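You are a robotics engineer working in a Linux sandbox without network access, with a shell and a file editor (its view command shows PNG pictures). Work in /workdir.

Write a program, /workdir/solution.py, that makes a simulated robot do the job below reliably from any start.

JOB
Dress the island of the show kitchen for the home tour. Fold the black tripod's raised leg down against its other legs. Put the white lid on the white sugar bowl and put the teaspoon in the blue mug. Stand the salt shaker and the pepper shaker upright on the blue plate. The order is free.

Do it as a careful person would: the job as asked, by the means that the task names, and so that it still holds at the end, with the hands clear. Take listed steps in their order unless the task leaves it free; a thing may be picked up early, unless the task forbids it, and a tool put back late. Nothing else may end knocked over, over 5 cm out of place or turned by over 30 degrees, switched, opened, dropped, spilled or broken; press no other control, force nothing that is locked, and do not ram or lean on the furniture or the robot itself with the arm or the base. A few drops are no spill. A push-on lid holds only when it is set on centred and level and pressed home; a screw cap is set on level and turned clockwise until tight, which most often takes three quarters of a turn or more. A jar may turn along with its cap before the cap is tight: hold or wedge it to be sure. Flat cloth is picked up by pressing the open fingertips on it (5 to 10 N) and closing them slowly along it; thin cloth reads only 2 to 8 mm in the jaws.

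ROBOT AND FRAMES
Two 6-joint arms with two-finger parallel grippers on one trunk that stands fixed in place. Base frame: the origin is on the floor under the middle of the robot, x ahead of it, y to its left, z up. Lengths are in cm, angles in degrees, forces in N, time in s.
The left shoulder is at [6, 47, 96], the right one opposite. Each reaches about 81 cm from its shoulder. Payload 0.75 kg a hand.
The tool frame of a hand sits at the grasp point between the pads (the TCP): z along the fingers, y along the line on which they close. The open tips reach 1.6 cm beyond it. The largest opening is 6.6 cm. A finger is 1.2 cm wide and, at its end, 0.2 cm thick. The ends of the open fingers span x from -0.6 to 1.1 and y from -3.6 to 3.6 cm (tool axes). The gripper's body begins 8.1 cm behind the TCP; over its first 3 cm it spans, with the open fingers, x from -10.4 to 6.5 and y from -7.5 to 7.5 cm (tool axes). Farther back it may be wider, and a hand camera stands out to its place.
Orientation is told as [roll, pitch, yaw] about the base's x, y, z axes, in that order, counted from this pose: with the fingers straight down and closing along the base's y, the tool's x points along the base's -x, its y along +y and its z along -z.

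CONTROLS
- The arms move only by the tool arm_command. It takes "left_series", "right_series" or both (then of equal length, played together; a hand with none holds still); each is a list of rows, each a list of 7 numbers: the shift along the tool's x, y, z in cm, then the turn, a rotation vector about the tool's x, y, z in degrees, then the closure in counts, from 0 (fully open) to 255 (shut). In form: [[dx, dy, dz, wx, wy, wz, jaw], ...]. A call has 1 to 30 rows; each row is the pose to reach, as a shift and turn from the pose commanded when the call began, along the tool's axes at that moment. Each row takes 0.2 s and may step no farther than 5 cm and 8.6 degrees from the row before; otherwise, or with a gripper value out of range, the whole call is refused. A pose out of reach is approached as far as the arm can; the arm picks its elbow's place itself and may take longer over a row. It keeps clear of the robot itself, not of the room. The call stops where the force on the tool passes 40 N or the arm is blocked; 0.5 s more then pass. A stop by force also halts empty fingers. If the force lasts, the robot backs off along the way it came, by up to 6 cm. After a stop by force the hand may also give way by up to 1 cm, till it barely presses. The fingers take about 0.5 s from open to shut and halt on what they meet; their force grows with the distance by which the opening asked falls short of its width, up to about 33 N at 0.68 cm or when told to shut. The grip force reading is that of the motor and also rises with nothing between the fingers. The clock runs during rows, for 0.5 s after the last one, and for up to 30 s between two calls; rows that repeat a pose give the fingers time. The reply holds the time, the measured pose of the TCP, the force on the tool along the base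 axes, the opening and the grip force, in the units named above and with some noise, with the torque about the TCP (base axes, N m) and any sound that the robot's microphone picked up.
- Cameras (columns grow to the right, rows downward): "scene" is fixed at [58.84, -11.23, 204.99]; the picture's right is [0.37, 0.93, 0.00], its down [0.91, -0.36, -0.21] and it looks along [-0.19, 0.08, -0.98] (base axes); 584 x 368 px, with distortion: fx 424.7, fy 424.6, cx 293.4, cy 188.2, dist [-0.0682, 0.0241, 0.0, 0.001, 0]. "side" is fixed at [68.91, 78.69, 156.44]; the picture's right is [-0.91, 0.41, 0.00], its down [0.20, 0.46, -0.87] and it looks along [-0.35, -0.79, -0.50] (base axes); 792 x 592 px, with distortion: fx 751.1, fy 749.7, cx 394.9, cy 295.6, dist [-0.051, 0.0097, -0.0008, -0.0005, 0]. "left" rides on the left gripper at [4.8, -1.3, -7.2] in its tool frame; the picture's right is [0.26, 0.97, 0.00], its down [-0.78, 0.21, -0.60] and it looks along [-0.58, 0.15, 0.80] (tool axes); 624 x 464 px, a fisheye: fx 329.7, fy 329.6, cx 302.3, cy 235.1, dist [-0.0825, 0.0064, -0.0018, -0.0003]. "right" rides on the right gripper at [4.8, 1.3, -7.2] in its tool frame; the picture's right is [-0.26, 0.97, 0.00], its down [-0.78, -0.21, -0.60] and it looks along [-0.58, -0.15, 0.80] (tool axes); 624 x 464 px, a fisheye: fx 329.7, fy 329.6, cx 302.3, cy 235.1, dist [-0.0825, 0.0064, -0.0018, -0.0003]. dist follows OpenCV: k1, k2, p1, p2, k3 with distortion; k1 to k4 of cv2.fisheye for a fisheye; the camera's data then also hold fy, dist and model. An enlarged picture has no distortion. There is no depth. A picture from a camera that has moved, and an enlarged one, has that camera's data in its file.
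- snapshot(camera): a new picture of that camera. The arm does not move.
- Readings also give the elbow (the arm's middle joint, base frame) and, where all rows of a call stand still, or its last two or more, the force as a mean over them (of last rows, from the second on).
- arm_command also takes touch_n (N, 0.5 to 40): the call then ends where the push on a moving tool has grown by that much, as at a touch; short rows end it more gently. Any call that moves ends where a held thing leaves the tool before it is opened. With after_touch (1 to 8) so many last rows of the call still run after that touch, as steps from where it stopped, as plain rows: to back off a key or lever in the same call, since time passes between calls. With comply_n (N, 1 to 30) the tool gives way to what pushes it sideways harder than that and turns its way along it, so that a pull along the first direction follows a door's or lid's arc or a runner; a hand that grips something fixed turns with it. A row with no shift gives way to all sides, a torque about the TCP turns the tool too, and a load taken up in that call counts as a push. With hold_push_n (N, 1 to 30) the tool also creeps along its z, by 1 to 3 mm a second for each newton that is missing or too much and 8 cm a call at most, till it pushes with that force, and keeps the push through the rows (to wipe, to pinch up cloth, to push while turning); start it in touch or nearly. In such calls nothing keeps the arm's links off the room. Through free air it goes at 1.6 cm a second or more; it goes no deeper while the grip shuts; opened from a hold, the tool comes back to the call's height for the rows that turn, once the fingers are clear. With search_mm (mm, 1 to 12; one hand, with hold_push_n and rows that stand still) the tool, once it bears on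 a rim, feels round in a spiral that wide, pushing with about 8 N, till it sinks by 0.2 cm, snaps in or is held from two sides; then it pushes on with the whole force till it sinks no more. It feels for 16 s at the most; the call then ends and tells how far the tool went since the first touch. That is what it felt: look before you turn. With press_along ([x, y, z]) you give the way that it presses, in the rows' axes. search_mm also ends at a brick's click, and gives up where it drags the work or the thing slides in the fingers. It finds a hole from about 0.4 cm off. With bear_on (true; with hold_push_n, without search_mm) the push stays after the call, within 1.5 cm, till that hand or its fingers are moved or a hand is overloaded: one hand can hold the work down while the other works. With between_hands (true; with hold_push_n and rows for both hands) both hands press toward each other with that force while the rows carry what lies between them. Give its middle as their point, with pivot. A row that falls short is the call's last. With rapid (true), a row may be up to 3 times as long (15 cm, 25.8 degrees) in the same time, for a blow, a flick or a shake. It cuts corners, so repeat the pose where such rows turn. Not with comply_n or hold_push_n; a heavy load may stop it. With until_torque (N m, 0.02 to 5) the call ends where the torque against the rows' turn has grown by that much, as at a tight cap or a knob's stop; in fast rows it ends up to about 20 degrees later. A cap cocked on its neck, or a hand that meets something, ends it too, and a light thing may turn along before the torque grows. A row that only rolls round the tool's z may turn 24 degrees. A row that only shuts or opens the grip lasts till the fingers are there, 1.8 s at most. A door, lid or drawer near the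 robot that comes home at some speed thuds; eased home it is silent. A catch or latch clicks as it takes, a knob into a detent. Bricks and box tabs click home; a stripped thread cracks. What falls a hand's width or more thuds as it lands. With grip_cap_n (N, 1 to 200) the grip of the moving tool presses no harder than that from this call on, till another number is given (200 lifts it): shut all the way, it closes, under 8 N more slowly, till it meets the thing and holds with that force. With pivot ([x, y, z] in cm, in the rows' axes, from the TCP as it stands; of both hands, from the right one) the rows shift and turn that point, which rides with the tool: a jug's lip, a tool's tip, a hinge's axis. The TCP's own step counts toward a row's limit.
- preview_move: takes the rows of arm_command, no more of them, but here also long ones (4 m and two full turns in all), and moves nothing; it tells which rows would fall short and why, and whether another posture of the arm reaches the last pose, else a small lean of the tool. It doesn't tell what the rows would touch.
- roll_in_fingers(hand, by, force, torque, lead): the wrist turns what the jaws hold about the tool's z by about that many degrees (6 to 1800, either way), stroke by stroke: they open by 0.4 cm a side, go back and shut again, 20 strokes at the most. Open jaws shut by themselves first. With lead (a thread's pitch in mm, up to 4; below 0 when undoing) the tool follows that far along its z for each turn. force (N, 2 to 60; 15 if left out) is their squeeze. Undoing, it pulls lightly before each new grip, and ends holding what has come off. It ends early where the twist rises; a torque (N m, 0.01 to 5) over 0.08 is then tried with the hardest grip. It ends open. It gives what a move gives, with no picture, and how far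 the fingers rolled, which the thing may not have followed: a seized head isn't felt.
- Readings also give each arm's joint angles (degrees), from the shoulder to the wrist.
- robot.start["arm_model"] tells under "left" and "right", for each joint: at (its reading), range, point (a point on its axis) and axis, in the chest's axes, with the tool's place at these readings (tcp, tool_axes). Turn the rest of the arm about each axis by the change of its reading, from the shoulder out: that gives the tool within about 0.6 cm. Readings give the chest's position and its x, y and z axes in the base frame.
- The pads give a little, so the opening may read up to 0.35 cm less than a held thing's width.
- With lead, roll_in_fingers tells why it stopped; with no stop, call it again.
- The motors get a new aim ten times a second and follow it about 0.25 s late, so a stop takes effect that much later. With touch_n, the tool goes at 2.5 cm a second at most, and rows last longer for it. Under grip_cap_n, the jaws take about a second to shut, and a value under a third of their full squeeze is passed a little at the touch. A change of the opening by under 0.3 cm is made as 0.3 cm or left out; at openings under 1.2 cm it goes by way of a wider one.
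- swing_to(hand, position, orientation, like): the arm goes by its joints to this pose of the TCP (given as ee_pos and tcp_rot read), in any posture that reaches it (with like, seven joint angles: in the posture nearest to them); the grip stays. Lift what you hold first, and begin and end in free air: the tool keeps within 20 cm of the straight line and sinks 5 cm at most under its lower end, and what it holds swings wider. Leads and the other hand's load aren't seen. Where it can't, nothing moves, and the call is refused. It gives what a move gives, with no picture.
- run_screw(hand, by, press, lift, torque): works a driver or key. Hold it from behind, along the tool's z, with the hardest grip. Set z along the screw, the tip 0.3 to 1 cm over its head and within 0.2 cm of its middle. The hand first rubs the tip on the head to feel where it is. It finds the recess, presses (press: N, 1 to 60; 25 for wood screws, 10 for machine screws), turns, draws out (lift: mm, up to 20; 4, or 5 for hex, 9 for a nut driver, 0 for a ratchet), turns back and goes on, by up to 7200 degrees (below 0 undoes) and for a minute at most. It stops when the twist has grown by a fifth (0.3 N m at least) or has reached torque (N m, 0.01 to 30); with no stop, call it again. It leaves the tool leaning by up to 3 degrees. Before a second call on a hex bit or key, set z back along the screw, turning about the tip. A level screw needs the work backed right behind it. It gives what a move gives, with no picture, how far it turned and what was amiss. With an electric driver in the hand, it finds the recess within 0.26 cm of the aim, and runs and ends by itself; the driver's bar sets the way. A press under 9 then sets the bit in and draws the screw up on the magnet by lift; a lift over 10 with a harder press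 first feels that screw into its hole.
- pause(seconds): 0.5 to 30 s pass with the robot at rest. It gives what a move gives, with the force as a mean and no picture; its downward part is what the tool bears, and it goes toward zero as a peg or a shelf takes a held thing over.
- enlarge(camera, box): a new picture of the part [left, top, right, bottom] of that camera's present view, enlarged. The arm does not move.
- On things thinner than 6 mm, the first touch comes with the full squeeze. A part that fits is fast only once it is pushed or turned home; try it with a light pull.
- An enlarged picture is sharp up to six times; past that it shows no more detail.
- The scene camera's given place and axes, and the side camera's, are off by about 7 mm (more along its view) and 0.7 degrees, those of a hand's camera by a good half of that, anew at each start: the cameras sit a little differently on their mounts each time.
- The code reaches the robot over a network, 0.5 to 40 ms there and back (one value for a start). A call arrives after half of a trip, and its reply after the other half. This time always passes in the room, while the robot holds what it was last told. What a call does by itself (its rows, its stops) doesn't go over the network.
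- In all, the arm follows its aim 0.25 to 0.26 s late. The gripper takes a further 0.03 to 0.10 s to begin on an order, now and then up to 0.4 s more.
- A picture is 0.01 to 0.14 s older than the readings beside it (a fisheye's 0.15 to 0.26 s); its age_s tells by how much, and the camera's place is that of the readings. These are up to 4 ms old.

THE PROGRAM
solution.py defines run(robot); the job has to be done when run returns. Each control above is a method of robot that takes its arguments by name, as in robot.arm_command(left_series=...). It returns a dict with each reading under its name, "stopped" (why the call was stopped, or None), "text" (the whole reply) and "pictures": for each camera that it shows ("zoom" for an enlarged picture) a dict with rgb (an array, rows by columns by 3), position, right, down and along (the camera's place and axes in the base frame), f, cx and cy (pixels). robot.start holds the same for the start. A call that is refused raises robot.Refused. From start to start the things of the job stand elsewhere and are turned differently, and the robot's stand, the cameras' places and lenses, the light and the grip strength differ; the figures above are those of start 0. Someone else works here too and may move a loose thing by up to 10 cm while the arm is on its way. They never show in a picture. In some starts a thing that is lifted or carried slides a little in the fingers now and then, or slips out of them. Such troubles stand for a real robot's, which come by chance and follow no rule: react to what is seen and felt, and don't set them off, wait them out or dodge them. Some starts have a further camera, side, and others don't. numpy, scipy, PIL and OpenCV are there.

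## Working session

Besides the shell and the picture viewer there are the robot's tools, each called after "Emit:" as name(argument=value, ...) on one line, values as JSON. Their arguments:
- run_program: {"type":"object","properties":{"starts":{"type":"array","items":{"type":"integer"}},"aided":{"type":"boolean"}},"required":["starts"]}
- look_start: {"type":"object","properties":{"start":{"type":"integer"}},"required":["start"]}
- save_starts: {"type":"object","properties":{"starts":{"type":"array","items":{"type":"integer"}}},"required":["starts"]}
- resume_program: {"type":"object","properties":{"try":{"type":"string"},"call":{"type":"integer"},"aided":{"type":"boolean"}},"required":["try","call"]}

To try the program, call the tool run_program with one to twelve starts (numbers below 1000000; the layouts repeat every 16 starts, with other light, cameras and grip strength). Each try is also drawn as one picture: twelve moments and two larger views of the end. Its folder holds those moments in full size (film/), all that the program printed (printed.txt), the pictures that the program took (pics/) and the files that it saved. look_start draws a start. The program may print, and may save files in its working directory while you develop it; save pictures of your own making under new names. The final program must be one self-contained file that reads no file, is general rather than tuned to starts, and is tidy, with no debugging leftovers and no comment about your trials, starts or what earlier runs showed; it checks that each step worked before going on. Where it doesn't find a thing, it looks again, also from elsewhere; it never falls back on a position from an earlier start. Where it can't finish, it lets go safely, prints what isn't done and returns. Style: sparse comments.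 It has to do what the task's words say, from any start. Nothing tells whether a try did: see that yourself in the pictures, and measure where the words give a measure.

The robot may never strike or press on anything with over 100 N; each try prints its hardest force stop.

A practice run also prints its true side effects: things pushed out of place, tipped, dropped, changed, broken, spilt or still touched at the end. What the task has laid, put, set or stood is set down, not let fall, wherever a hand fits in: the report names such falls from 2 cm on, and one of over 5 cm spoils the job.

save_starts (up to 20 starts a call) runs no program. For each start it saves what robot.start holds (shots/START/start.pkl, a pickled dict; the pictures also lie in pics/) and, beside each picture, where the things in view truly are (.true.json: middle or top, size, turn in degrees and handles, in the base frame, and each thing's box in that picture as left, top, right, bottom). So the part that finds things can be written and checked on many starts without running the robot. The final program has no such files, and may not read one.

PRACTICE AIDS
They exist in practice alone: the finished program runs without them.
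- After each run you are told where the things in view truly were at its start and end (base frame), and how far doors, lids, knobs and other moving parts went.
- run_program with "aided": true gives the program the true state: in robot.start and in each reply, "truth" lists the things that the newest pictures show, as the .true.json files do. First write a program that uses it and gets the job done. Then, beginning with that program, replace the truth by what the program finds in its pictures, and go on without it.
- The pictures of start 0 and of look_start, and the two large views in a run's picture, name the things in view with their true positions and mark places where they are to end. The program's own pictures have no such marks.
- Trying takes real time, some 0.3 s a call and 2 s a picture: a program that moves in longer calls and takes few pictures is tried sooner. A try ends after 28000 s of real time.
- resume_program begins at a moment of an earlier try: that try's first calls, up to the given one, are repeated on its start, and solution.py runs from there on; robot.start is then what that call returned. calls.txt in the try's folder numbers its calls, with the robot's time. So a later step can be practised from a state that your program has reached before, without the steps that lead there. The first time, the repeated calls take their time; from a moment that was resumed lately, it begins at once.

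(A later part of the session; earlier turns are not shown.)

View /workdir/dev/end026.png

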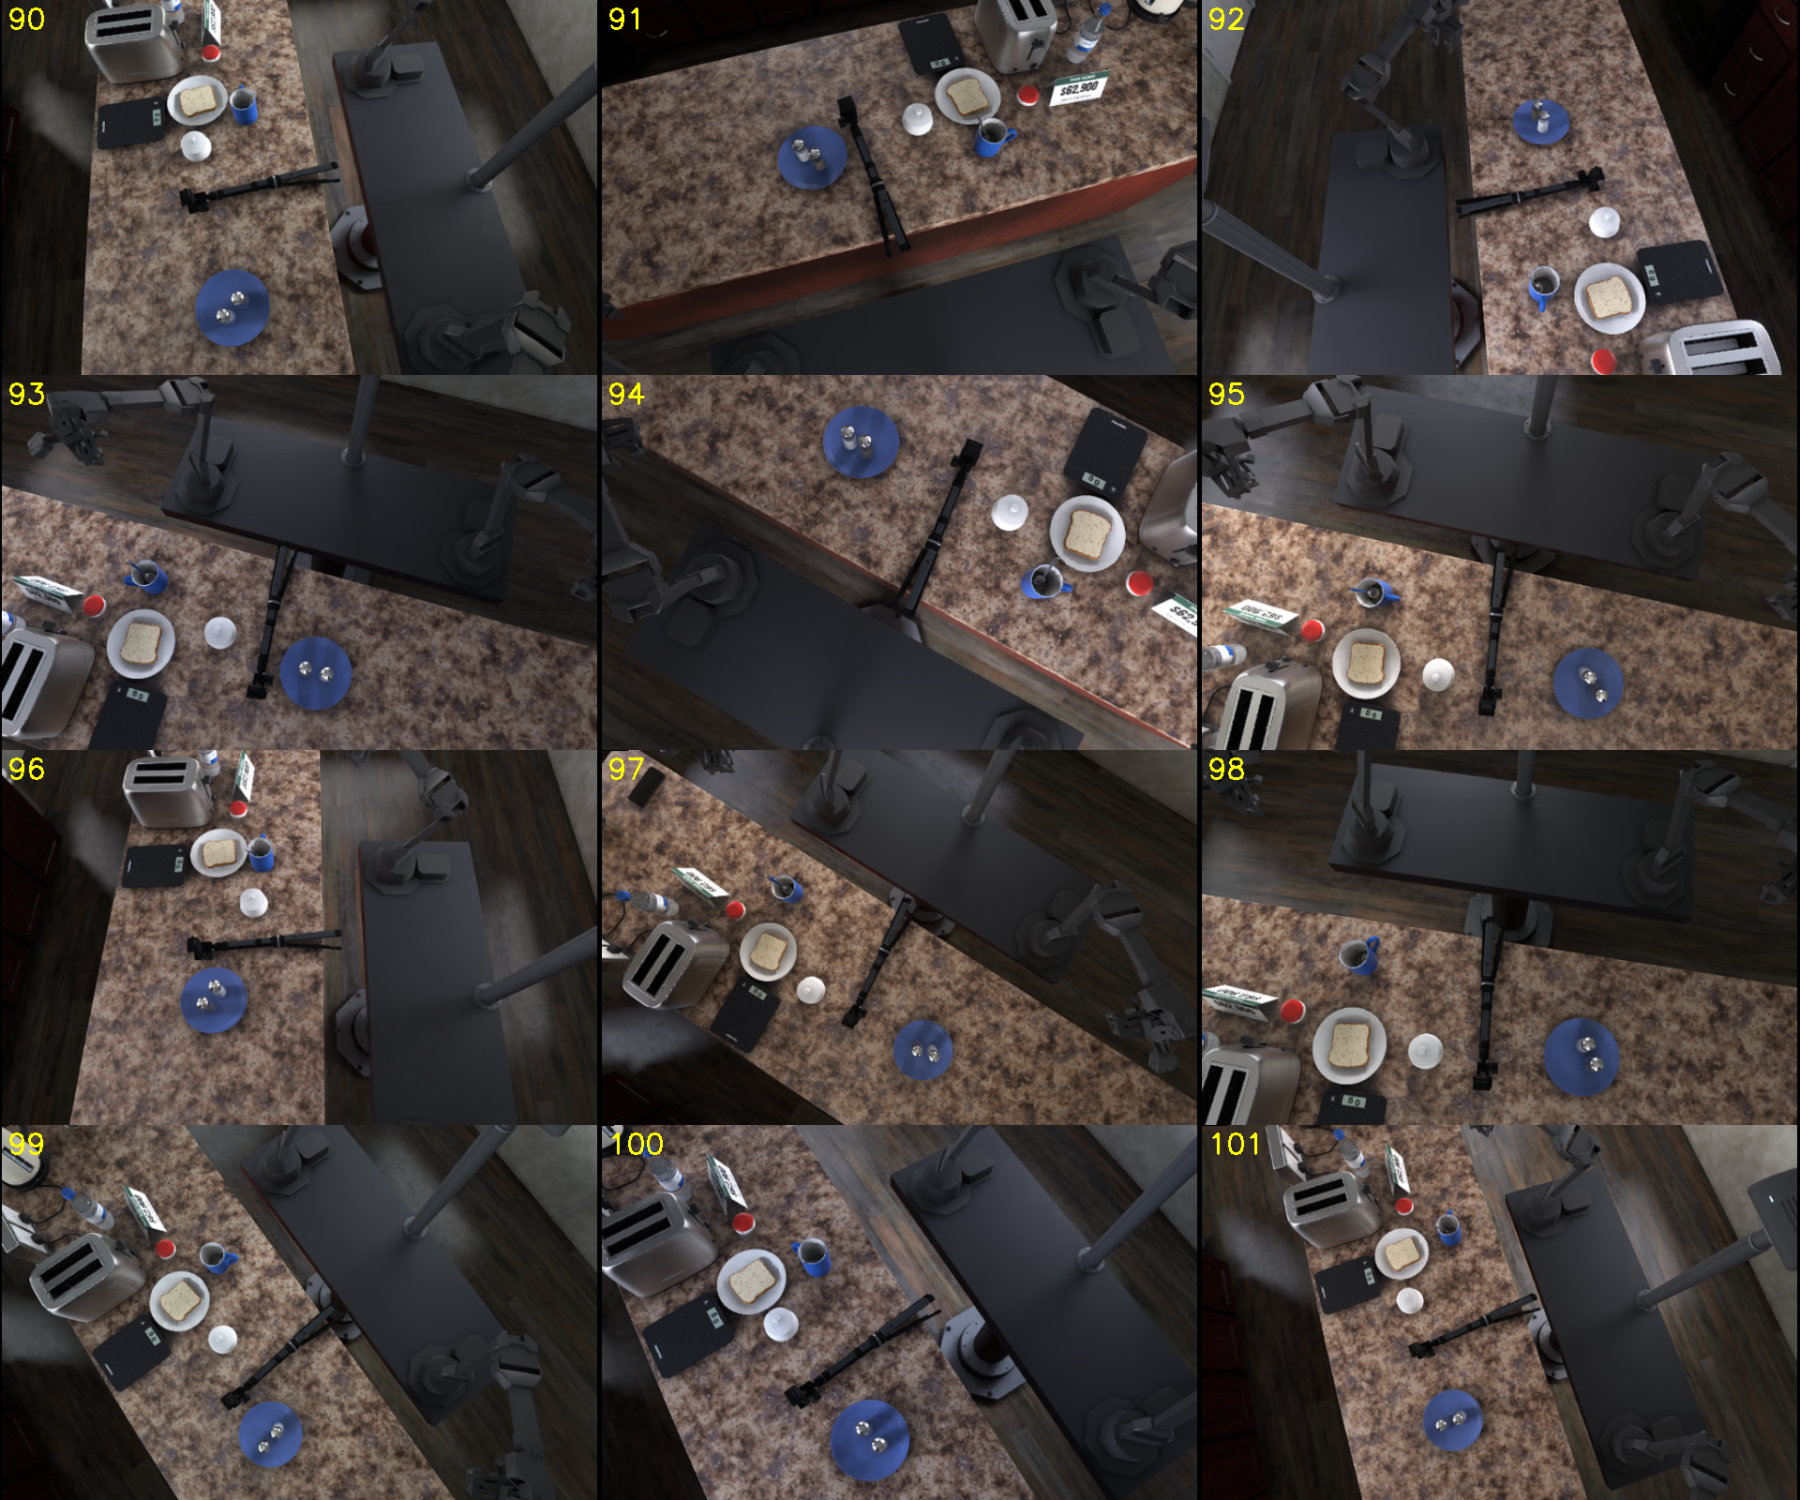

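Emit:
run_program(starts=[67,69])

```text
start 67: the program ran to its end; ended at 647 s after 298 calls; force stops 0; side effects: none; picture: runs/027_start67/film.png
truly, at the start (base frame, cm): third tripod leg middle [33.1, 7.7, 102.1], turned to 45.0 degrees (shut 0.0, open 52.0); sugar bowl lid middle [44.3, -8.6, 93.3], turned 86.0 degrees; sugar bowl middle [58.4, -4.4, 94.7], turned 122.0 degrees; teaspoon middle [31.9, -11.2, 92.2], turned -89.0 degrees; mug blue top [45.8, -27.3, 92.2], turned 145.0 degrees; pepper shaker middle [45.7, 36.5, 95.9], turned 72.0 degrees; side plate top [63.0, 28.4, 92.1], turned -89.0 degrees; salt shaker middle [44.9, 45.6, 95.9], turned 50.0 degrees; first tripod leg middle [30.4, 11.5, 93.0], turned to 7.7 degrees (shut 0.0, open 52.0); second tripod leg middle [30.8, 7.2, 92.8], turned to 2.2 degrees (shut 0.0, open 52.0); mug middle [44.3, -26.3, 96.2], turned 145.0 degrees; dial middle [57.5, -40.0, 96.3], turned to 0.0 degrees (shut 0.0, open 355.0); price card middle [57.5, -56.0, 96.2], turned -93.0 degrees; phone tripod middle [49.1, 11.0, 94.8], turned 97.0 degrees; kitchen timer middle [57.5, -40.0, 93.2], turned -90.0 degrees; tripod extension middle [54.0, 11.5, 95.1], slid to 0.0 (shut 0.0, open 15.0)
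truly, at the end (base frame, cm): third tripod leg middle [30.5, 8.4, 95.2], turned to -0.0 degrees (shut 0.0, open 52.0); sugar bowl lid middle [58.5, -4.4, 99.1], turned 104.0 degrees; sugar bowl middle [58.5, -4.3, 94.7], turned 121.0 degrees; teaspoon middle [44.9, -25.6, 98.5], turned -58.0 degrees; mug blue top [45.8, -27.3, 92.2], turned 145.0 degrees; pepper shaker middle [65.4, 29.9, 96.5], turned 42.0 degrees; side plate top [63.0, 28.4, 92.1], turned -89.0 degrees; salt shaker middle [60.0, 28.2, 96.5], turned 8.0 degrees; price card middle [57.5, -56.0, 96.2], turned -93.0 degrees
truly, parts that move: third tripod leg turns from 0 (shut) to 52 (open) degrees: 45 at the start, -0 to 45 on the way, -0 at the end; first tripod leg turns from 0 (shut) to 52 (open) degrees: 7.7 at the start, 7.6 to 7.8 on the way, 7.6 at the end; second tripod leg turns from 0 (shut) to 52 (open) degrees: 2.2 at the start, 1 to 2.2 on the way, 1 at the end; dial turns from 0 (shut) to 355 (open) degrees: 0 at the start, 0 to 0 on the way, 0 at the end; tripod extension slides from 0 (shut) to 150 (open) mm: 0 at the start, 0 to 0.1 on the way, 0.1 at the end; toaster browning dial turns from 0 (shut) to 250 (open) degrees: 100 at the start, 100 to 100 on the way, 100 at the end; toaster cancel button slides from 0 (shut) to 2 (open) mm: -0 at the start, -0 to -0 on the way, -0 at the end; tripod thumb screw turns from 0 (shut) to 120 (open) degrees: 0 at the start, 0 to 0 on the way, 0 at the end
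The island is dressed.

start 69: the program ran to its end; ended at 637 s after 315 calls; force stops 0; side effects: none; picture: runs/027_start69/film.png
truly, at the start (base frame, cm): third tripod leg middle [33.1, -12.3, 102.1], turned to 45.0 degrees (shut 0.0, open 52.0); sugar bowl lid middle [40.0, -25.0, 93.3], turned -48.0 degrees; sugar bowl middle [64.6, -24.6, 94.7], turned 42.0 degrees; teaspoon middle [33.2, -43.2, 92.2], turned -97.0 degrees; mug blue top [44.2, -45.1, 92.2], turned -109.0 degrees; pepper shaker middle [36.0, 4.7, 95.9], turned -12.0 degrees; side plate top [62.2, 18.5, 92.1], turned 176.0 degrees; salt shaker middle [42.2, 33.5, 95.9], turned -130.0 degrees; second tripod leg middle [30.8, -12.8, 92.8], turned to 2.2 degrees (shut 0.0, open 52.0); first tripod leg middle [30.4, -8.5, 93.0], turned to 7.7 degrees (shut 0.0, open 52.0); phone tripod middle [49.1, -9.0, 94.8], turned 97.0 degrees; tripod extension middle [54.0, -8.5, 95.1], slid to 0.0 (shut 0.0, open 15.0); mug middle [43.6, -46.8, 96.2], turned -109.0 degrees; tripod thumb screw middle [62.7, -4.6, 95.6], turned to 0.0 degrees (shut 0.0, open 120.0); phone clamp jaw middle [66.3, -7.0, 99.1], slid to -0.0 (shut 0.0, open 2.8); tripod head middle [65.3, -7.2, 94.7], turned to 85.0 degrees (shut 0.0, open 85.0)
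truly, at the end (base frame, cm): third tripod leg middle [30.5, -11.6, 95.3], turned to -0.0 degrees (shut 0.0, open 52.0); sugar bowl lid middle [64.6, -24.5, 99.1], turned -32.0 degrees; sugar bowl middle [64.6, -24.6, 94.7], turned 42.0 degrees; teaspoon middle [46.4, -44.5, 98.7], turned -168.0 degrees; mug blue top [44.2, -45.1, 92.2], turned -109.0 degrees; pepper shaker middle [64.7, 19.7, 96.5], turned 63.0 degrees; side plate top [62.2, 18.5, 92.1], turned 176.0 degrees; salt shaker middle [59.4, 18.3, 96.5], turned -175.0 degrees; mug middle [43.6, -46.8, 96.2], turned -109.0 degrees; dial middle [57.5, -60.0, 96.3], turned to 0.0 degrees (shut 0.0, open 355.0); price card middle [57.5, -76.0, 96.2], turned -93.0 degrees; kitchen timer middle [57.5, -60.0, 93.2], turned -90.0 degrees
truly, parts that move: third tripod leg turns from 0 (shut) to 52 (open) degrees: 45 at the start, -0 to 45 on the way, -0 at the end; second tripod leg turns from 0 (shut) to 52 (open) degrees: 2.2 at the start, 1.2 to 2.2 on the way, 1.2 at the end; first tripod leg turns from 0 (shut) to 52 (open) degrees: 7.7 at the start, 7.6 to 7.7 on the way, 7.7 at the end; tripod extension slides from 0 (shut) to 150 (open) mm: 0 at the start, 0 to 0.1 on the way, 0.1 at the end; tripod thumb screw turns from 0 (shut) to 120 (open) degrees: 0 at the start, 0 to 0 on the way, 0 at the end; phone clamp jaw slides from 0 (shut) to 28 (open) mm: -0 at the start, -0 to -0 on the way, -0 at the end; tripod head turns from 0 (shut) to 85 (open) degrees: 85 at the start, 85 to 85 on the way, 85 at the end; dial turns from 0 (shut) to 355 (open) degrees: 0 at the start, 0 to 0 on the way, 0 at the end
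The island is dressed.
```

Emit:
run_program(starts=[102,103,104,105,106,107,108,109,110,111,112,113])

```text
start 102: the program ran to its end; ended at 737 s after 341 calls; force stops 0; side effects: none; picture: runs/028_start102/film.png
truly, at the start (base frame, cm): third tripod leg middle [33.1, -2.3, 102.1], turned to 45.0 degrees (shut 0.0, open 52.0); sugar bowl lid middle [35.1, -11.0, 93.3], turned -137.0 degrees; sugar bowl middle [64.6, -14.1, 94.7], turned -94.0 degrees; teaspoon middle [36.7, -26.8, 92.2], turned -58.0 degrees; mug blue top [47.7, -38.8, 92.2], turned -95.0 degrees; pepper shaker middle [32.4, 17.9, 95.9], turned -85.0 degrees; side plate top [54.3, 33.0, 92.1], turned -8.0 degrees; salt shaker middle [31.7, 26.2, 95.9], turned -53.0 degrees; mug middle [47.5, -40.6, 96.2], turned -95.0 degrees; first tripod leg middle [30.4, 1.5, 93.0], turned to 7.7 degrees (shut 0.0, open 52.0); second tripod leg middle [30.8, -2.8, 92.8], turned to 2.2 degrees (shut 0.0, open 52.0); dial middle [57.5, -50.0, 96.3], turned to 0.0 degrees (shut 0.0, open 355.0); kitchen timer middle [57.5, -50.0, 93.2], turned -90.0 degrees; phone tripod middle [49.1, 1.0, 94.8], turned 97.0 degrees; price card middle [57.5, -66.0, 96.2], turned -93.0 degrees; tripod extension middle [54.0, 1.5, 95.1], slid to 0.0 (shut 0.0, open 15.0)
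truly, at the end (base frame, cm): third tripod leg middle [30.5, -1.5, 95.2], turned to -0.0 degrees (shut 0.0, open 52.0); sugar bowl lid middle [64.7, -14.1, 99.1], turned -126.0 degrees; sugar bowl middle [64.6, -14.1, 94.7], turned -94.0 degrees; teaspoon middle [49.9, -38.1, 98.7], turned -168.0 degrees; mug blue top [47.7, -38.8, 92.2], turned -95.0 degrees; pepper shaker middle [54.4, 35.9, 96.5], turned -70.0 degrees; side plate top [54.3, 33.0, 92.1], turned -9.0 degrees; salt shaker middle [53.0, 30.5, 96.5], turned -53.0 degrees; price card middle [57.5, -66.0, 96.2], turned -93.0 degrees; mug middle [47.5, -40.6, 96.2], turned -95.0 degrees; dial middle [57.5, -50.0, 96.3], turned to 0.0 degrees (shut 0.0, open 355.0); kitchen timer middle [57.5, -50.0, 93.2], turned -90.0 degrees
truly, parts that move: third tripod leg turns from 0 (shut) to 52 (open) degrees: 45 at the start, -0 to 45 on the way, -0 at the end; first tripod leg turns from 0 (shut) to 52 (open) degrees: 7.7 at the start, 7.3 to 7.7 on the way, 7.4 at the end; second tripod leg turns from 0 (shut) to 52 (open) degrees: 2.2 at the start, 1 to 2.2 on the way, 1 at the end; dial turns from 0 (shut) to 355 (open) degrees: 0 at the start, 0 to 0 on the way, 0 at the end; tripod extension slides from 0 (shut) to 150 (open) mm: 0 at the start, 0 to 0.1 on the way, 0 at the end; toaster cancel button slides from 0 (shut) to 2 (open) mm: -0 at the start, -0 to -0 on the way, -0 at the end; toaster browning dial turns from 0 (shut) to 250 (open) degrees: 100 at the start, 100 to 100 on the way, 100 at the end; tripod thumb screw turns from 0 (shut) to 120 (open) degrees: 0 at the start, 0 to 0 on the way, 0 at the end
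Trying to put the lid on the bowl: the lid is not where it was
The island is dressed.

start 103: the program ran to its end; ended at 844 s after 345 calls; force stops 0; side effects: none; picture: runs/028_start103/film.png
truly, at the start (base frame, cm): third tripod leg middle [38.1, 2.7, 102.1], turned to 45.0 degrees (shut 0.0, open 52.0); sugar bowl lid middle [55.7, -9.6, 93.3], turned -1.0 degrees; sugar bowl middle [70.5, -9.9, 94.7], turned 163.0 degrees; teaspoon middle [37.9, -6.1, 92.2], turned -117.0 degrees; pepper shaker middle [43.9, 23.8, 95.9], turned 72.0 degrees; side plate top [62.4, 30.2, 92.1], turned 8.0 degrees; salt shaker middle [36.2, 24.9, 95.9], turned -59.0 degrees; first tripod leg middle [35.4, 6.5, 93.0], turned to 7.7 degrees (shut 0.0, open 52.0); second tripod leg middle [35.8, 2.2, 92.8], turned to 2.2 degrees (shut 0.0, open 52.0); mug middle [50.5, -27.2, 96.2], turned -116.0 degrees; phone tripod middle [54.1, 6.0, 94.8], turned 97.0 degrees; dial middle [62.5, -45.0, 96.3], turned to 0.0 degrees (shut 0.0, open 355.0); kitchen timer middle [62.5, -45.0, 93.2], turned -90.0 degrees; tripod extension middle [59.0, 6.5, 95.1], slid to 0.0 (shut 0.0, open 15.0); price card middle [62.5, -61.0, 96.2], turned -93.0 degrees; side plate middle [62.4, 30.2, 92.5], turned 8.0 degrees
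truly, at the end (base frame, cm): third tripod leg middle [35.5, 3.4, 95.3], turned to -0.0 degrees (shut 0.0, open 52.0); sugar bowl lid middle [70.5, -9.8, 99.1], turned 43.0 degrees; sugar bowl middle [70.6, -9.9, 94.7], turned 163.0 degrees; teaspoon middle [50.9, -23.9, 98.4], turned -73.0 degrees; pepper shaker middle [60.0, 28.6, 96.5], turned 57.0 degrees; side plate top [62.4, 30.2, 92.1], turned 8.0 degrees; salt shaker middle [64.0, 32.6, 96.5], turned -59.0 degrees
truly, parts that move: third tripod leg turns from 0 (shut) to 52 (open) degrees: 45 at the start, -0 to 45 on the way, -0 at the end; first tripod leg turns from 0 (shut) to 52 (open) degrees: 7.7 at the start, 7.7 to 7.8 on the way, 7.7 at the end; second tripod leg turns from 0 (shut) to 52 (open) degrees: 2.2 at the start, 1.1 to 2.2 on the way, 1.1 at the end; dial turns from 0 (shut) to 355 (open) degrees: 0 at the start, 0 to 0 on the way, 0 at the end; tripod extension slides from 0 (shut) to 150 (open) mm: 0 at the start, 0 to 0.1 on the way, 0.1 at the end; tripod thumb screw turns from 0 (shut) to 120 (open) degrees: 0 at the start, 0 to 0 on the way, 0 at the end; phone clamp jaw slides from 0 (shut) to 28 (open) mm: -0 at the start, -0 to -0 on the way, -0 at the end; tripod head turns from 0 (shut) to 85 (open) degrees: 85 at the start, 85 to 85 on the way, 85 at the end
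Trying to put the lid on the bowl: the lid is not where it was
The island is dressed.

start 104: the program ran to its end; ended at 763 s after 364 calls; force stops 0; side effects: none; picture: runs/028_start104/film.png
truly, at the start (base frame, cm): third tripod leg middle [38.1, -7.3, 102.1], turned to 45.0 degrees (shut 0.0, open 52.0); sugar bowl lid middle [44.0, -18.0, 93.3], turned -90.0 degrees; sugar bowl middle [68.4, -19.2, 94.7], turned 34.0 degrees; teaspoon middle [38.4, -36.0, 92.2], turned -112.0 degrees; mug blue top [51.0, -33.8, 92.2], turned -121.0 degrees; pepper shaker middle [44.4, 13.5, 95.9], turned -33.0 degrees; side plate top [62.5, 22.4, 92.1], turned -60.0 degrees; salt shaker middle [42.3, 33.7, 95.9], turned 169.0 degrees; second tripod leg middle [35.8, -7.8, 92.8], turned to 2.2 degrees (shut 0.0, open 52.0); first tripod leg middle [35.4, -3.5, 93.0], turned to 7.7 degrees (shut 0.0, open 52.0); phone tripod middle [54.1, -4.0, 94.8], turned 97.0 degrees; mug middle [50.1, -35.4, 96.2], turned -121.0 degrees; tripod extension middle [59.0, -3.5, 95.1], slid to 0.0 (shut 0.0, open 15.0)
truly, at the end (base frame, cm): third tripod leg middle [35.5, -6.5, 95.2], turned to -0.0 degrees (shut 0.0, open 52.0); sugar bowl lid middle [68.4, -19.3, 99.1], turned -90.0 degrees; sugar bowl middle [68.4, -19.2, 94.7], turned 34.0 degrees; teaspoon middle [52.9, -32.6, 98.6], turned -150.0 degrees; mug blue top [51.0, -33.8, 92.2], turned -121.0 degrees; pepper shaker middle [64.0, 24.8, 96.5], turned -49.0 degrees; side plate top [62.5, 22.4, 92.1], turned -60.0 degrees; salt shaker middle [59.9, 21.0, 96.5], turned 139.0 degrees
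truly, parts that move: third tripod leg turns from 0 (shut) to 52 (open) degrees: 45 at the start, -0 to 45 on the way, -0 at the end; second tripod leg turns from 0 (shut) to 52 (open) degrees: 2.2 at the start, 0.9 to 2.2 on the way, 0.9 at the end; first tripod leg turns from 0 (shut) to 52 (open) degrees: 7.7 at the start, 7.1 to 7.7 on the way, 7.1 at the end; tripod extension slides from 0 (shut) to 150 (open) mm: 0 at the start, 0 to 0.1 on the way, 0 at the end; tripod thumb screw turns from 0 (shut) to 120 (open) degrees: 0 at the start, 0 to 0 on the way, 0 at the end; phone clamp jaw slides from 0 (shut) to 28 (open) mm: -0 at the start, -0 to -0 on the way, -0 at the end; tripod head turns from 0 (shut) to 85 (open) degrees: 85 at the start, 85 to 85 on the way, 85 at the end; dial turns from 0 (shut) to 355 (open) degrees: 0 at the start, 0 to 0 on the way, 0 at the end
The island is dressed.

start 105: the program ran to its end; ended at 707 s after 348 calls; force stops 0; side effects: none; picture: runs/028_start105/film.png
truly, at the start (base frame, cm): third tripod leg middle [38.1, -7.3, 102.1], turned to 45.0 degrees (shut 0.0, open 52.0); sugar bowl lid middle [44.8, -15.6, 93.3], turned -124.0 degrees; sugar bowl middle [70.4, -16.9, 94.7], turned -168.0 degrees; teaspoon middle [38.1, -33.6, 92.2], turned 30.0 degrees; mug blue top [52.2, -29.3, 92.2], turned -81.0 degrees; pepper shaker middle [40.7, 18.6, 95.9], turned -20.0 degrees; side plate top [57.8, 28.4, 92.1], turned 103.0 degrees; salt shaker middle [41.7, 32.0, 95.9], turned -134.0 degrees; second tripod leg middle [35.8, -7.8, 92.8], turned to 2.2 degrees (shut 0.0, open 52.0); first tripod leg middle [35.4, -3.5, 93.0], turned to 7.7 degrees (shut 0.0, open 52.0); phone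 tripod middle [54.1, -4.0, 94.8], turned 97.0 degrees; mug middle [52.5, -31.1, 96.2], turned -81.0 degrees; tripod extension middle [59.0, -3.5, 95.1], slid to 0.0 (shut 0.0, open 15.0); side plate middle [57.8, 28.4, 92.5], turned 103.0 degrees
truly, at the end (base frame, cm): third tripod leg middle [35.5, -6.6, 95.2], turned to -0.0 degrees (shut 0.0, open 52.0); sugar bowl lid middle [70.3, -16.8, 99.1], turned -123.0 degrees; sugar bowl middle [70.4, -16.9, 94.7], turned -168.0 degrees; teaspoon middle [53.9, -31.0, 98.7], turned 136.0 degrees; mug blue top [52.2, -29.3, 92.2], turned -81.0 degrees; pepper shaker middle [57.8, 31.3, 96.5], turned -6.0 degrees; side plate top [57.8, 28.4, 92.1], turned 103.0 degrees; salt shaker middle [56.3, 26.1, 96.5], turned -104.0 degrees
truly, parts that move: third tripod leg turns from 0 (shut) to 52 (open) degrees: 45 at the start, -0 to 45 on the way, -0 at the end; second tripod leg turns from 0 (shut) to 52 (open) degrees: 2.2 at the start, 1.1 to 2.2 on the way, 1.1 at the end; first tripod leg turns from 0 (shut) to 52 (open) degrees: 7.7 at the start, 7.5 to 7.7 on the way, 7.5 at the end; tripod extension slides from 0 (shut) to 150 (open) mm: 0 at the start, 0 to 0.1 on the way, 0 at the end; tripod thumb screw turns from 0 (shut) to 120 (open) degrees: 0 at the start, 0 to 0 on the way, 0 at the end; phone clamp jaw slides from 0 (shut) to 28 (open) mm: -0 at the start, -0 to -0 on the way, -0 at the end; tripod head turns from 0 (shut) to 85 (open) degrees: 85 at the start, 85 to 85 on the way, 85 at the end; dial turns from 0 (shut) to 355 (open) degrees: 0 at the start, 0 to 0 on the way, 0 at the end
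The island is dressed.

start 106: the program ran to its end; ended at 1271 s after 547 calls; force stops 0; side effects: none; picture: runs/028_start106/film.png
truly, at the start (base frame, cm): third tripod leg middle [38.1, -7.3, 102.1], turned to 45.0 degrees (shut 0.0, open 52.0); sugar bowl lid middle [57.1, -16.1, 93.3], turned 14.0 degrees; sugar bowl middle [69.0, -19.6, 94.7], turned 167.0 degrees; teaspoon middle [41.9, -29.9, 92.2], turned 125.0 degrees; mug blue top [53.0, -31.0, 92.2], turned -90.0 degrees; pepper shaker middle [43.6, 12.1, 95.9], turned -8.0 degrees; side plate top [62.3, 28.8, 92.1], turned 162.0 degrees; salt shaker middle [41.6, 21.2, 95.9], turned 165.0 degrees; mug middle [53.0, -32.8, 96.2], turned -90.0 degrees; dial middle [62.5, -55.0, 96.3], turned to 0.0 degrees (shut 0.0, open 355.0); kitchen timer middle [62.5, -55.0, 93.2], turned -90.0 degrees; side plate middle [62.3, 28.8, 92.5], turned 162.0 degrees; price card middle [62.5, -71.0, 96.2], turned -93.0 degrees
truly, at the end (base frame, cm): third tripod leg middle [35.5, -6.6, 95.2], turned to -0.0 degrees (shut 0.0, open 52.0); sugar bowl lid middle [69.2, -19.6, 99.1], turned 32.0 degrees; sugar bowl middle [69.1, -19.6, 94.7], turned 167.0 degrees; teaspoon middle [55.3, -31.0, 98.7], turned -179.0 degrees; mug blue top [53.0, -31.0, 92.2], turned -90.0 degrees; pepper shaker middle [59.8, 27.4, 96.5], turned 11.0 degrees; side plate top [62.3, 28.8, 92.1], turned 161.0 degrees; salt shaker middle [63.6, 31.1, 96.5], turned -148.0 degrees
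truly, parts that move: third tripod leg turns from 0 (shut) to 52 (open) degrees: 45 at the start, -0 to 45 on the way, -0 at the end; dial turns from 0 (shut) to 355 (open) degrees: 0 at the start, 0 to 0 on the way, 0 at the end; first tripod leg turns from 0 (shut) to 52 (open) degrees: 7.7 at the start, 7.4 to 7.7 on the way, 7.5 at the end; tripod extension slides from 0 (shut) to 150 (open) mm: 0 at the start, 0 to 0.1 on the way, 0 at the end; tripod thumb screw turns from 0 (shut) to 120 (open) degrees: 0 at the start, 0 to 0 on the way, 0 at the end; second tripod leg turns from 0 (shut) to 52 (open) degrees: 2.2 at the start, 1 to 2.2 on the way, 1 at the end; phone clamp jaw slides from 0 (shut) to 28 (open) mm: -0 at the start, -0 to -0 on the way, -0 at the end; tripod head turns from 0 (shut) to 85 (open) degrees: 85 at the start, 85 to 85 on the way, 85 at the end
Trying to put the lid on the bowl: the right arm stopped: stopped in row 2 (right hand): the held thing left the tool; the commanded pose is now the measured one
Trying to put the lid on the bowl: the right arm stopped: stopped in row 6 (right hand): the held thing left the tool; the commanded pose is now the measured one
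Trying to put the lid on the bowl: the right arm stopped: stopped in row 5 (right hand): the held thing left the tool; the commanded pose is now the measured one
Trying to put the lid on the bowl: the right arm stopped: stopped in row 5 (right hand): the held thing left the tool; the commanded pose is now the measured one
The island is dressed.

start 107: the program ran to its end; ended at 674 s after 323 calls; force stops 0; side effects: none; picture: runs/028_start107/film.png
truly, at the start (base frame, cm): third tripod leg middle [38.1, 2.7, 102.1], turned to 45.0 degrees (shut 0.0, open 52.0); sugar bowl lid middle [37.3, -7.4, 93.3], turned 18.0 degrees; sugar bowl middle [63.1, -11.1, 94.7], turned -91.0 degrees; teaspoon middle [44.1, -15.4, 92.2], turned -2.0 degrees; pepper shaker middle [40.5, 28.1, 95.9], turned 58.0 degrees; side plate top [60.4, 20.9, 92.1], turned 178.0 degrees; salt shaker middle [40.4, 36.7, 95.9], turned -152.0 degrees; first tripod leg middle [35.4, 6.5, 93.0], turned to 7.7 degrees (shut 0.0, open 52.0); second tripod leg middle [35.8, 2.2, 92.8], turned to 2.2 degrees (shut 0.0, open 52.0); mug middle [51.5, -30.8, 96.2], turned -97.0 degrees; phone tripod middle [54.1, 6.0, 94.8], turned 97.0 degrees; dial middle [62.5, -45.0, 96.3], turned to 0.0 degrees (shut 0.0, open 355.0); kitchen timer middle [62.5, -45.0, 93.2], turned -90.0 degrees; tripod extension middle [59.0, 6.5, 95.1], slid to 0.0 (shut 0.0, open 15.0); price card middle [62.5, -61.0, 96.2], turned -93.0 degrees; side plate middle [60.4, 20.9, 92.5], turned 178.0 degrees
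truly, at the end (base frame, cm): third tripod leg middle [35.5, 3.3, 95.2], turned to -0.0 degrees (shut 0.0, open 52.0); sugar bowl lid middle [63.1, -10.9, 99.1], turned 19.0 degrees; sugar bowl middle [63.1, -11.0, 94.7], turned -91.0 degrees; teaspoon middle [53.2, -27.4, 98.6], turned -135.0 degrees; mug blue top [51.7, -29.0, 92.2], turned -97.0 degrees; pepper shaker middle [57.7, 20.9, 96.5], turned 28.0 degrees; side plate top [60.4, 20.9, 92.1], turned 178.0 degrees; salt shaker middle [61.9, 23.4, 96.5], turned -137.0 degrees
truly, parts that move: third tripod leg turns from 0 (shut) to 52 (open) degrees: 45 at the start, -0 to 45 on the way, -0 at the end; first tripod leg turns from 0 (shut) to 52 (open) degrees: 7.7 at the start, 7.7 to 8.2 on the way, 7.8 at the end; second tripod leg turns from 0 (shut) to 52 (open) degrees: 2.2 at the start, 0.6 to 2.2 on the way, 0.6 at the end; dial turns from 0 (shut) to 355 (open) degrees: 0 at the start, 0 to 0 on the way, 0 at the end; tripod extension slides from 0 (shut) to 150 (open) mm: 0 at the start, 0 to 0.1 on the way, 0.1 at the end; tripod thumb screw turns from 0 (shut) to 120 (open) degrees: 0 at the start, 0 to 0 on the way, 0 at the end; phone clamp jaw slides from 0 (shut) to 28 (open) mm: -0 at the start, -0 to -0 on the way, -0 at the end; tripod head turns from 0 (shut) to 85 (open) degrees: 85 at the start, 85 to 85 on the way, 85 at the end
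The island is dressed.

start 108: the program ran to its end; ended at 679 s after 317 calls; force stops 0; side effects: none; picture: runs/028_start108/film.png
truly, at the start (base frame, cm): third tripod leg middle [33.1, 17.7, 102.1], turned to 45.0 degrees (shut 0.0, open 52.0); sugar bowl lid middle [36.4, 8.8, 93.3], turned -47.0 degrees; sugar bowl middle [66.3, 8.1, 94.7], turned -58.0 degrees; teaspoon middle [32.8, -12.3, 92.2], turned 69.0 degrees; mug blue top [45.0, -8.7, 92.2], turned -102.0 degrees; pepper shaker middle [31.1, 35.1, 95.9], turned 104.0 degrees; side plate top [53.6, 49.5, 92.1], turned -48.0 degrees; salt shaker middle [34.3, 46.4, 95.9], turned -102.0 degrees; first tripod leg middle [30.4, 21.5, 93.0], turned to 7.7 degrees (shut 0.0, open 52.0); second tripod leg middle [30.8, 17.2, 92.8], turned to 2.2 degrees (shut 0.0, open 52.0); price card middle [57.5, -46.0, 96.2], turned -93.0 degrees; phone tripod middle [49.1, 21.0, 94.8], turned 97.0 degrees; dial middle [57.5, -30.0, 96.3], turned to 0.0 degrees (shut 0.0, open 355.0); tripod extension middle [54.0, 21.5, 95.1], slid to 0.0 (shut 0.0, open 15.0); kitchen timer middle [57.5, -30.0, 93.2], turned -90.0 degrees; lid middle [70.0, -53.0, 112.5], turned -90.0 degrees
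truly, at the end (base frame, cm): third tripod leg middle [30.5, 18.4, 95.3], turned to -0.0 degrees (shut 0.0, open 52.0); sugar bowl lid middle [66.3, 8.0, 99.1], turned -92.0 degrees; sugar bowl middle [66.3, 8.1, 94.7], turned -58.0 degrees; teaspoon middle [42.6, -7.9, 98.7], turned -13.0 degrees; mug blue top [45.0, -8.7, 92.2], turned -102.0 degrees; pepper shaker middle [52.2, 52.1, 96.5], turned 134.0 degrees; side plate top [53.6, 49.5, 92.1], turned -48.0 degrees; salt shaker middle [53.7, 46.8, 96.5], turned -99.0 degrees; mobile phone middle [38.0, -88.0, 91.9], turned -90.0 degrees; side plate middle [53.6, 49.5, 92.5], turned -48.0 degrees; price card middle [57.5, -46.0, 96.2], turned -93.0 degrees
truly, parts that move: third tripod leg turns from 0 (shut) to 52 (open) degrees: 45 at the start, -0 to 45 on the way, -0 at the end; first tripod leg turns from 0 (shut) to 52 (open) degrees: 7.7 at the start, 7.7 to 7.7 on the way, 7.7 at the end; second tripod leg turns from 0 (shut) to 52 (open) degrees: 2.2 at the start, 1.2 to 2.2 on the way, 1.2 at the end; dial turns from 0 (shut) to 355 (open) degrees: 0 at the start, 0 to 0 on the way, 0 at the end; tripod extension slides from 0 (shut) to 150 (open) mm: 0 at the start, 0 to 0.1 on the way, 0.1 at the end; toaster browning dial turns from 0 (shut) to 250 (open) degrees: 100 at the start, 100 to 100 on the way, 100 at the end; tripod thumb screw turns from 0 (shut) to 120 (open) degrees: 0 at the start, 0 to 0 on the way, 0 at the end; phone clamp jaw slides from 0 (shut) to 28 (open) mm: -0 at the start, -0 to -0 on the way, -0 at the end
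The island is dressed.

start 109: the program ran to its end; ended at 719 s after 308 calls; force stops 0; side effects: none; picture: runs/028_start109/film.png
truly, at the start (base frame, cm): third tripod leg middle [33.1, -12.3, 102.1], turned to 45.0 degrees (shut 0.0, open 52.0); sugar bowl lid middle [41.5, -20.6, 93.3], turned -116.0 degrees; sugar bowl middle [54.2, -22.0, 94.7], turned -162.0 degrees; teaspoon middle [34.2, -33.1, 92.2], turned 27.0 degrees; mug blue top [44.9, -47.1, 92.2], turned -62.0 degrees; pepper shaker middle [34.8, 4.8, 95.9], turned 39.0 degrees; side plate top [57.0, 6.9, 92.1], turned -11.0 degrees; salt shaker middle [51.3, 24.4, 95.9], turned 122.0 degrees; second tripod leg middle [30.8, -12.8, 92.8], turned to 2.2 degrees (shut 0.0, open 52.0); first tripod leg middle [30.4, -8.5, 93.0], turned to 7.7 degrees (shut 0.0, open 52.0); mug middle [45.7, -48.7, 96.2], turned -62.0 degrees; phone tripod middle [49.1, -9.0, 94.8], turned 97.0 degrees; tripod extension middle [54.0, -8.5, 95.1], slid to 0.0 (shut 0.0, open 15.0)
truly, at the end (base frame, cm): third tripod leg middle [30.5, -11.5, 95.2], turned to -0.0 degrees (shut 0.0, open 52.0); sugar bowl lid middle [54.2, -22.1, 99.1], turned -140.0 degrees; sugar bowl middle [54.2, -22.0, 94.7], turned -162.0 degrees; teaspoon middle [45.4, -49.3, 98.6], turned 109.0 degrees; mug blue top [44.9, -47.1, 92.2], turned -62.0 degrees; pepper shaker middle [57.1, 3.8, 96.5], turned 39.0 degrees; side plate top [57.0, 6.9, 92.1], turned -11.0 degrees; salt shaker middle [57.0, 9.7, 96.5], turned 152.0 degrees; mug middle [45.7, -48.7, 96.2], turned -62.0 degrees; dial middle [57.5, -60.0, 96.3], turned to 0.0 degrees (shut 0.0, open 355.0); price card middle [57.5, -76.0,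 96.2], turned -93.0 degrees; kitchen timer middle [57.5, -60.0, 93.2], turned -90.0 degrees
truly, parts that move: third tripod leg turns from 0 (shut) to 52 (open) degrees: 45 at the start, -0 to 45 on the way, -0 at the end; second tripod leg turns from 0 (shut) to 52 (open) degrees: 2.2 at the start, 1.2 to 2.2 on the way, 1.2 at the end; first tripod leg turns from 0 (shut) to 52 (open) degrees: 7.7 at the start, 6.9 to 7.7 on the way, 6.9 at the end; tripod extension slides from 0 (shut) to 150 (open) mm: 0 at the start, 0 to 0.1 on the way, 0 at the end; dial turns from 0 (shut) to 355 (open) degrees: 0 at the start, 0 to 0 on the way, 0 at the end; tripod thumb screw turns from 0 (shut) to 120 (open) degrees: 0 at the start, 0 to 0 on the way, 0 at the end; phone clamp jaw slides from 0 (shut) to 28 (open) mm: -0 at the start, -0 to -0 on the way, -0 at the end; tripod head turns from 0 (shut) to 85 (open) degrees: 85 at the start, 85 to 85 on the way, 85 at the end
Trying to put the lid on the bowl: the lid is not where it was
The island is dressed.

start 110: the program ran to its end; ended at 654 s after 309 calls; force stops 0; side effects: none; picture: runs/028_start110/film.png
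truly, at the start (base frame, cm): third tripod leg middle [33.1, -2.3, 102.1], turned to 45.0 degrees (shut 0.0, open 52.0); sugar bowl lid middle [42.8, -11.6, 93.3], turned 46.0 degrees; sugar bowl middle [57.5, -13.0, 94.7], turned -68.0 degrees; teaspoon middle [31.7, -34.7, 92.2], turned 112.0 degrees; mug blue top [45.4, -27.7, 92.2], turned -74.0 degrees; pepper shaker middle [32.4, 19.6, 95.9], turned -154.0 degrees; side plate top [56.3, 29.7, 92.1], turned -15.0 degrees; salt shaker middle [33.5, 40.6, 95.9], turned -51.0 degrees; mug middle [45.9, -29.4, 96.2], turned -74.0 degrees; dial middle [57.5, -50.0, 96.3], turned to 0.0 degrees (shut 0.0, open 355.0); kitchen timer middle [57.5, -50.0, 93.2], turned -90.0 degrees; price card middle [57.5, -66.0, 96.2], turned -93.0 degrees; side plate middle [56.3, 29.7, 92.5], turned -15.0 degrees; slice of bread middle [63.3, -33.5, 92.8]; toaster cancel button middle [67.5, -50.0, 95.3], slid to -0.0 (shut 0.0, open 0.2); side plate middle [63.4, -33.5, 92.5], turned -90.0 degrees
truly, at the end (base frame, cm): third tripod leg middle [30.5, -1.6, 95.3], turned to -0.0 degrees (shut 0.0, open 52.0); sugar bowl lid middle [57.6, -13.1, 99.1], turned 31.0 degrees; sugar bowl middle [57.5, -13.0, 94.7], turned -68.0 degrees; teaspoon middle [47.6, -27.0, 98.6], turned -169.0 degrees; mug blue top [45.4, -27.7, 92.2], turned -74.0 degrees; pepper shaker middle [54.9, 27.2, 96.5], turned -108.0 degrees; side plate top [56.3, 29.7, 92.1], turned -15.0 degrees; salt shaker middle [56.5, 32.7, 96.5], turned -51.0 degrees; price card middle [57.5, -66.0, 96.2], turned -93.0 degrees; dial middle [57.5, -50.0, 96.3], turned to 0.0 degrees (shut 0.0, open 355.0)
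truly, parts that move: third tripod leg turns from 0 (shut) to 52 (open) degrees: 45 at the start, -0 to 45 on the way, -0 at the end; dial turns from 0 (shut) to 355 (open) degrees: 0 at the start, 0 to 0 on the way, 0 at the end; toaster cancel button slides from 0 (shut) to 2 (open) mm: -0 at the start, -0 to -0 on the way, -0 at the end; toaster browning dial turns from 0 (shut) to 250 (open) degrees: 100 at the start, 100 to 100 on the way, 100 at the end; tripod extension slides from 0 (shut) to 150 (open) mm: 0 at the start, 0 to 0.1 on the way, 0 at the end; tripod thumb screw turns from 0 (shut) to 120 (open) degrees: 0 at the start, 0 to 0 on the way, 0 at the end; first tripod leg turns from 0 (shut) to 52 (open) degrees: 7.7 at the start, 7.5 to 7.7 on the way, 7.5 at the end; phone clamp jaw slides from 0 (shut) to 28 (open) mm: -0 at the start, -0 to -0 on the way, -0 at the end
The island is dressed.

start 111: the program ran to its end; ended at 671 s after 307 calls; force stops 0; side effects: none; picture: runs/028_start111/film.png
truly, at the start (base frame, cm): third tripod leg middle [33.1, -2.3, 102.1], turned to 45.0 degrees (shut 0.0, open 52.0); sugar bowl lid middle [43.5, -11.2, 93.3], turned -44.0 degrees; sugar bowl middle [61.5, -12.2, 94.7], turned -109.0 degrees; teaspoon middle [42.2, -21.3, 92.2], turned 8.0 degrees; mug blue top [43.2, -34.8, 92.2], turned 88.0 degrees; pepper shaker middle [36.8, 23.2, 95.9], turned -55.0 degrees; side plate top [55.0, 29.7, 92.1], turned -25.0 degrees; salt shaker middle [32.1, 30.7, 95.9], turned -41.0 degrees; second tripod leg middle [30.8, -2.8, 92.8], turned to 2.2 degrees (shut 0.0, open 52.0); first tripod leg middle [30.4, 1.5, 93.0], turned to 7.7 degrees (shut 0.0, open 52.0); mug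 middle [43.2, -33.0, 96.2], turned 88.0 degrees; phone tripod middle [49.1, 1.0, 94.8], turned 97.0 degrees; tripod extension middle [54.0, 1.5, 95.1], slid to 0.0 (shut 0.0, open 15.0); side plate middle [55.0, 29.7, 92.5], turned -25.0 degrees
truly, at the end (base frame, cm): third tripod leg middle [30.5, -1.5, 95.3], turned to -0.0 degrees (shut 0.0, open 52.0); sugar bowl lid middle [61.5, -12.3, 99.1], turned -44.0 degrees; sugar bowl middle [61.5, -12.2, 94.7], turned -109.0 degrees; teaspoon middle [44.4, -32.8, 98.7], turned -116.0 degrees; mug blue top [43.2, -34.8, 92.2], turned 89.0 degrees; pepper shaker middle [56.6, 32.2, 96.5], turned -55.0 degrees; side plate top [55.0, 29.7, 92.1], turned -25.0 degrees; salt shaker middle [52.6, 28.3, 96.5], turned -41.0 degrees; price card middle [57.5, -66.0, 96.2], turned -93.0 degrees; mug middle [43.2, -33.0, 96.2], turned 89.0 degrees; dial middle [57.5, -50.0, 96.3], turned to 0.0 degrees (shut 0.0, open 355.0)
truly, parts that move: third tripod leg turns from 0 (shut) to 52 (open) degrees: 45 at the start, -0 to 45 on the way, -0 at the end; second tripod leg turns from 0 (shut) to 52 (open) degrees: 2.2 at the start, 1.3 to 2.2 on the way, 1.3 at the end; first tripod leg turns from 0 (shut) to 52 (open) degrees: 7.7 at the start, 7.1 to 7.7 on the way, 7.1 at the end; tripod extension slides from 0 (shut) to 150 (open) mm: 0 at the start, 0 to 0 on the way, 0 at the end; dial turns from 0 (shut) to 355 (open) degrees: 0 at the start, 0 to 0 on the way, 0 at the end; tripod thumb screw turns from 0 (shut) to 120 (open) degrees: 0 at the start, 0 to 0 on the way, 0 at the end; phone clamp jaw slides from 0 (shut) to 28 (open) mm: -0 at the start, -0 to -0 on the way, -0 at the end; tripod head turns from 0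 (shut) to 85 (open) degrees: 85 at the start, 85 to 85 on the way, 85 at the end
The island is dressed.

start 112: the program ran to its end; ended at 858 s after 388 calls; force stops 0; side effects: none; picture: runs/028_start112/film.png
truly, at the start (base frame, cm): third tripod leg middle [38.1, -17.3, 102.1], turned to 45.0 degrees (shut 0.0, open 52.0); sugar bowl lid middle [36.6, -29.8, 93.3], turned 167.0 degrees; sugar bowl middle [54.8, -27.6, 94.7], turned 173.0 degrees; teaspoon middle [42.0, -42.8, 92.2], turned -65.0 degrees; mug blue top [53.1, -45.0, 92.2], turned -94.0 degrees; pepper shaker middle [38.8, 6.7, 95.9], turned -53.0 degrees; side plate top [65.4, 3.2, 92.1], turned 18.0 degrees; salt shaker middle [47.6, 23.3, 95.9], turned -103.0 degrees; second tripod leg middle [35.8, -17.8, 92.8], turned to 2.2 degrees (shut 0.0, open 52.0); first tripod leg middle [35.4, -13.5, 93.0], turned to 7.7 degrees (shut 0.0, open 52.0); phone tripod middle [54.1, -14.0, 94.8], turned 97.0 degrees; tripod extension middle [59.0, -13.5, 95.1], slid to 0.0 (shut 0.0, open 15.0); mug middle [53.0, -46.8, 96.2], turned -94.0 degrees
truly, at the end (base frame, cm): third tripod leg middle [35.5, -16.6, 95.3], turned to -0.0 degrees (shut 0.0, open 52.0); sugar bowl lid middle [54.7, -27.7, 99.1], turned 166.0 degrees; sugar bowl middle [54.8, -27.6, 94.7], turned 173.0 degrees; teaspoon middle [55.2, -44.5, 98.6], turned -170.0 degrees; mug blue top [53.1, -45.0, 92.2], turned -94.0 degrees; pepper shaker middle [66.7, 5.6, 96.5], turned 37.0 degrees; side plate top [65.4, 3.2, 92.1], turned 18.0 degrees; salt shaker middle [62.9, 1.9, 96.5], turned -118.0 degrees; mug middle [53.0, -46.8, 96.2], turned -94.0 degrees
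truly, parts that move: third tripod leg turns from 0 (shut) to 52 (open) degrees: 45 at the start, -0 to 45 on the way, -0 at the end; second tripod leg turns from 0 (shut) to 52 (open) degrees: 2.2 at the start, 1.2 to 2.2 on the way, 1.2 at the end; first tripod leg turns from 0 (shut) to 52 (open) degrees: 7.7 at the start, 7.5 to 7.7 on the way, 7.5 at the end; tripod extension slides from 0 (shut) to 150 (open) mm: 0 at the start, 0 to 0 on the way, 0 at the end; dial turns from 0 (shut) to 355 (open) degrees: 0 at the start, 0 to 0 on the way, 0 at the end; tripod thumb screw turns from 0 (shut) to 120 (open) degrees: 0 at the start, 0 to 0 on the way, 0 at the end; phone clamp jaw slides from 0 (shut) to 28 (open) mm: -0 at the start, -0 to -0 on the way, -0 at the end; tripod head turns from 0 (shut) to 85 (open) degrees: 85 at the start, 85 to 85 on the way, 85 at the end
The island is dressed.

start 113: the program ran to its end; ended at 778 s after 343 calls; force stops 0; side effects: none; picture: runs/028_start113/film.png
truly, at the start (base frame, cm): third tripod leg middle [33.1, -2.3, 102.1], turned to 45.0 degrees (shut 0.0, open 52.0); sugar bowl lid middle [35.0, -10.2, 93.3], turned -102.0 degrees; sugar bowl middle [65.8, -13.4, 94.7], turned -162.0 degrees; teaspoon middle [38.6, -25.4, 92.2], turned -60.0 degrees; mug blue top [42.0, -38.4, 92.2], turned -92.0 degrees; pepper shaker middle [31.2, 17.7, 95.9], turned 135.0 degrees; side plate top [62.7, 28.7, 92.1], turned 133.0 degrees; salt shaker middle [42.2, 34.9, 95.9], turned 15.0 degrees; mug middle [42.0, -40.2, 96.2], turned -92.0 degrees; first tripod leg middle [30.4, 1.5, 93.0], turned to 7.7 degrees (shut 0.0, open 52.0); second tripod leg middle [30.8, -2.8, 92.8], turned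 to 2.2 degrees (shut 0.0, open 52.0); dial middle [57.5, -50.0, 96.3], turned to 0.0 degrees (shut 0.0, open 355.0); kitchen timer middle [57.5, -50.0, 93.2], turned -90.0 degrees; phone tripod middle [49.1, 1.0, 94.8], turned 97.0 degrees; price card middle [57.5, -66.0, 96.2], turned -93.0 degrees; tripod extension middle [54.0, 1.5, 95.1], slid to 0.0 (shut 0.0, open 15.0)
truly, at the end (base frame, cm): third tripod leg middle [30.5, -1.5, 95.2], turned to -0.0 degrees (shut 0.0, open 52.0); sugar bowl lid middle [65.8, -13.4, 99.1], turned -146.0 degrees; sugar bowl middle [65.9, -13.4, 94.7], turned -163.0 degrees; teaspoon middle [44.1, -37.4, 98.7], turned -145.0 degrees; mug blue top [42.0, -38.4, 92.2], turned -92.0 degrees; pepper shaker middle [62.7, 25.8, 96.5], turned -165.0 degrees; side plate top [62.7, 28.7, 92.1], turned 133.0 degrees; salt shaker middle [61.4, 31.3, 96.5], turned 45.0 degrees; mug middle [41.9, -40.2, 96.2], turned -92.0 degrees; price card middle [57.5, -66.0, 96.2], turned -93.0 degrees; dial middle [57.5, -50.0, 96.3], turned to 0.0 degrees (shut 0.0, open 355.0)
truly, parts that move: third tripod leg turns from 0 (shut) to 52 (open) degrees: 45 at the start, -0 to 45 on the way, -0 at the end; first tripod leg turns from 0 (shut) to 52 (open) degrees: 7.7 at the start, 7.2 to 7.7 on the way, 7.2 at the end; second tripod leg turns from 0 (shut) to 52 (open) degrees: 2.2 at the start, 0.9 to 2.2 on the way, 0.9 at the end; dial turns from 0 (shut) to 355 (open) degrees: 0 at the start, 0 to 0 on the way, 0 at the end; tripod extension slides from 0 (shut) to 150 (open) mm: 0 at the start, 0 to 0.1 on the way, 0 at the end; toaster cancel button slides from 0 (shut) to 2 (open) mm: -0 at the start, -0 to -0 on the way, -0 at the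 end; toaster browning dial turns from 0 (shut) to 250 (open) degrees: 100 at the start, 100 to 100 on the way, 100 at the end; tripod thumb screw turns from 0 (shut) to 120 (open) degrees: 0 at the start, 0 to 0 on the way, 0 at the end
Trying to put the teaspoon in the mug: the teaspoon is not where it was
The island is dressed.
```

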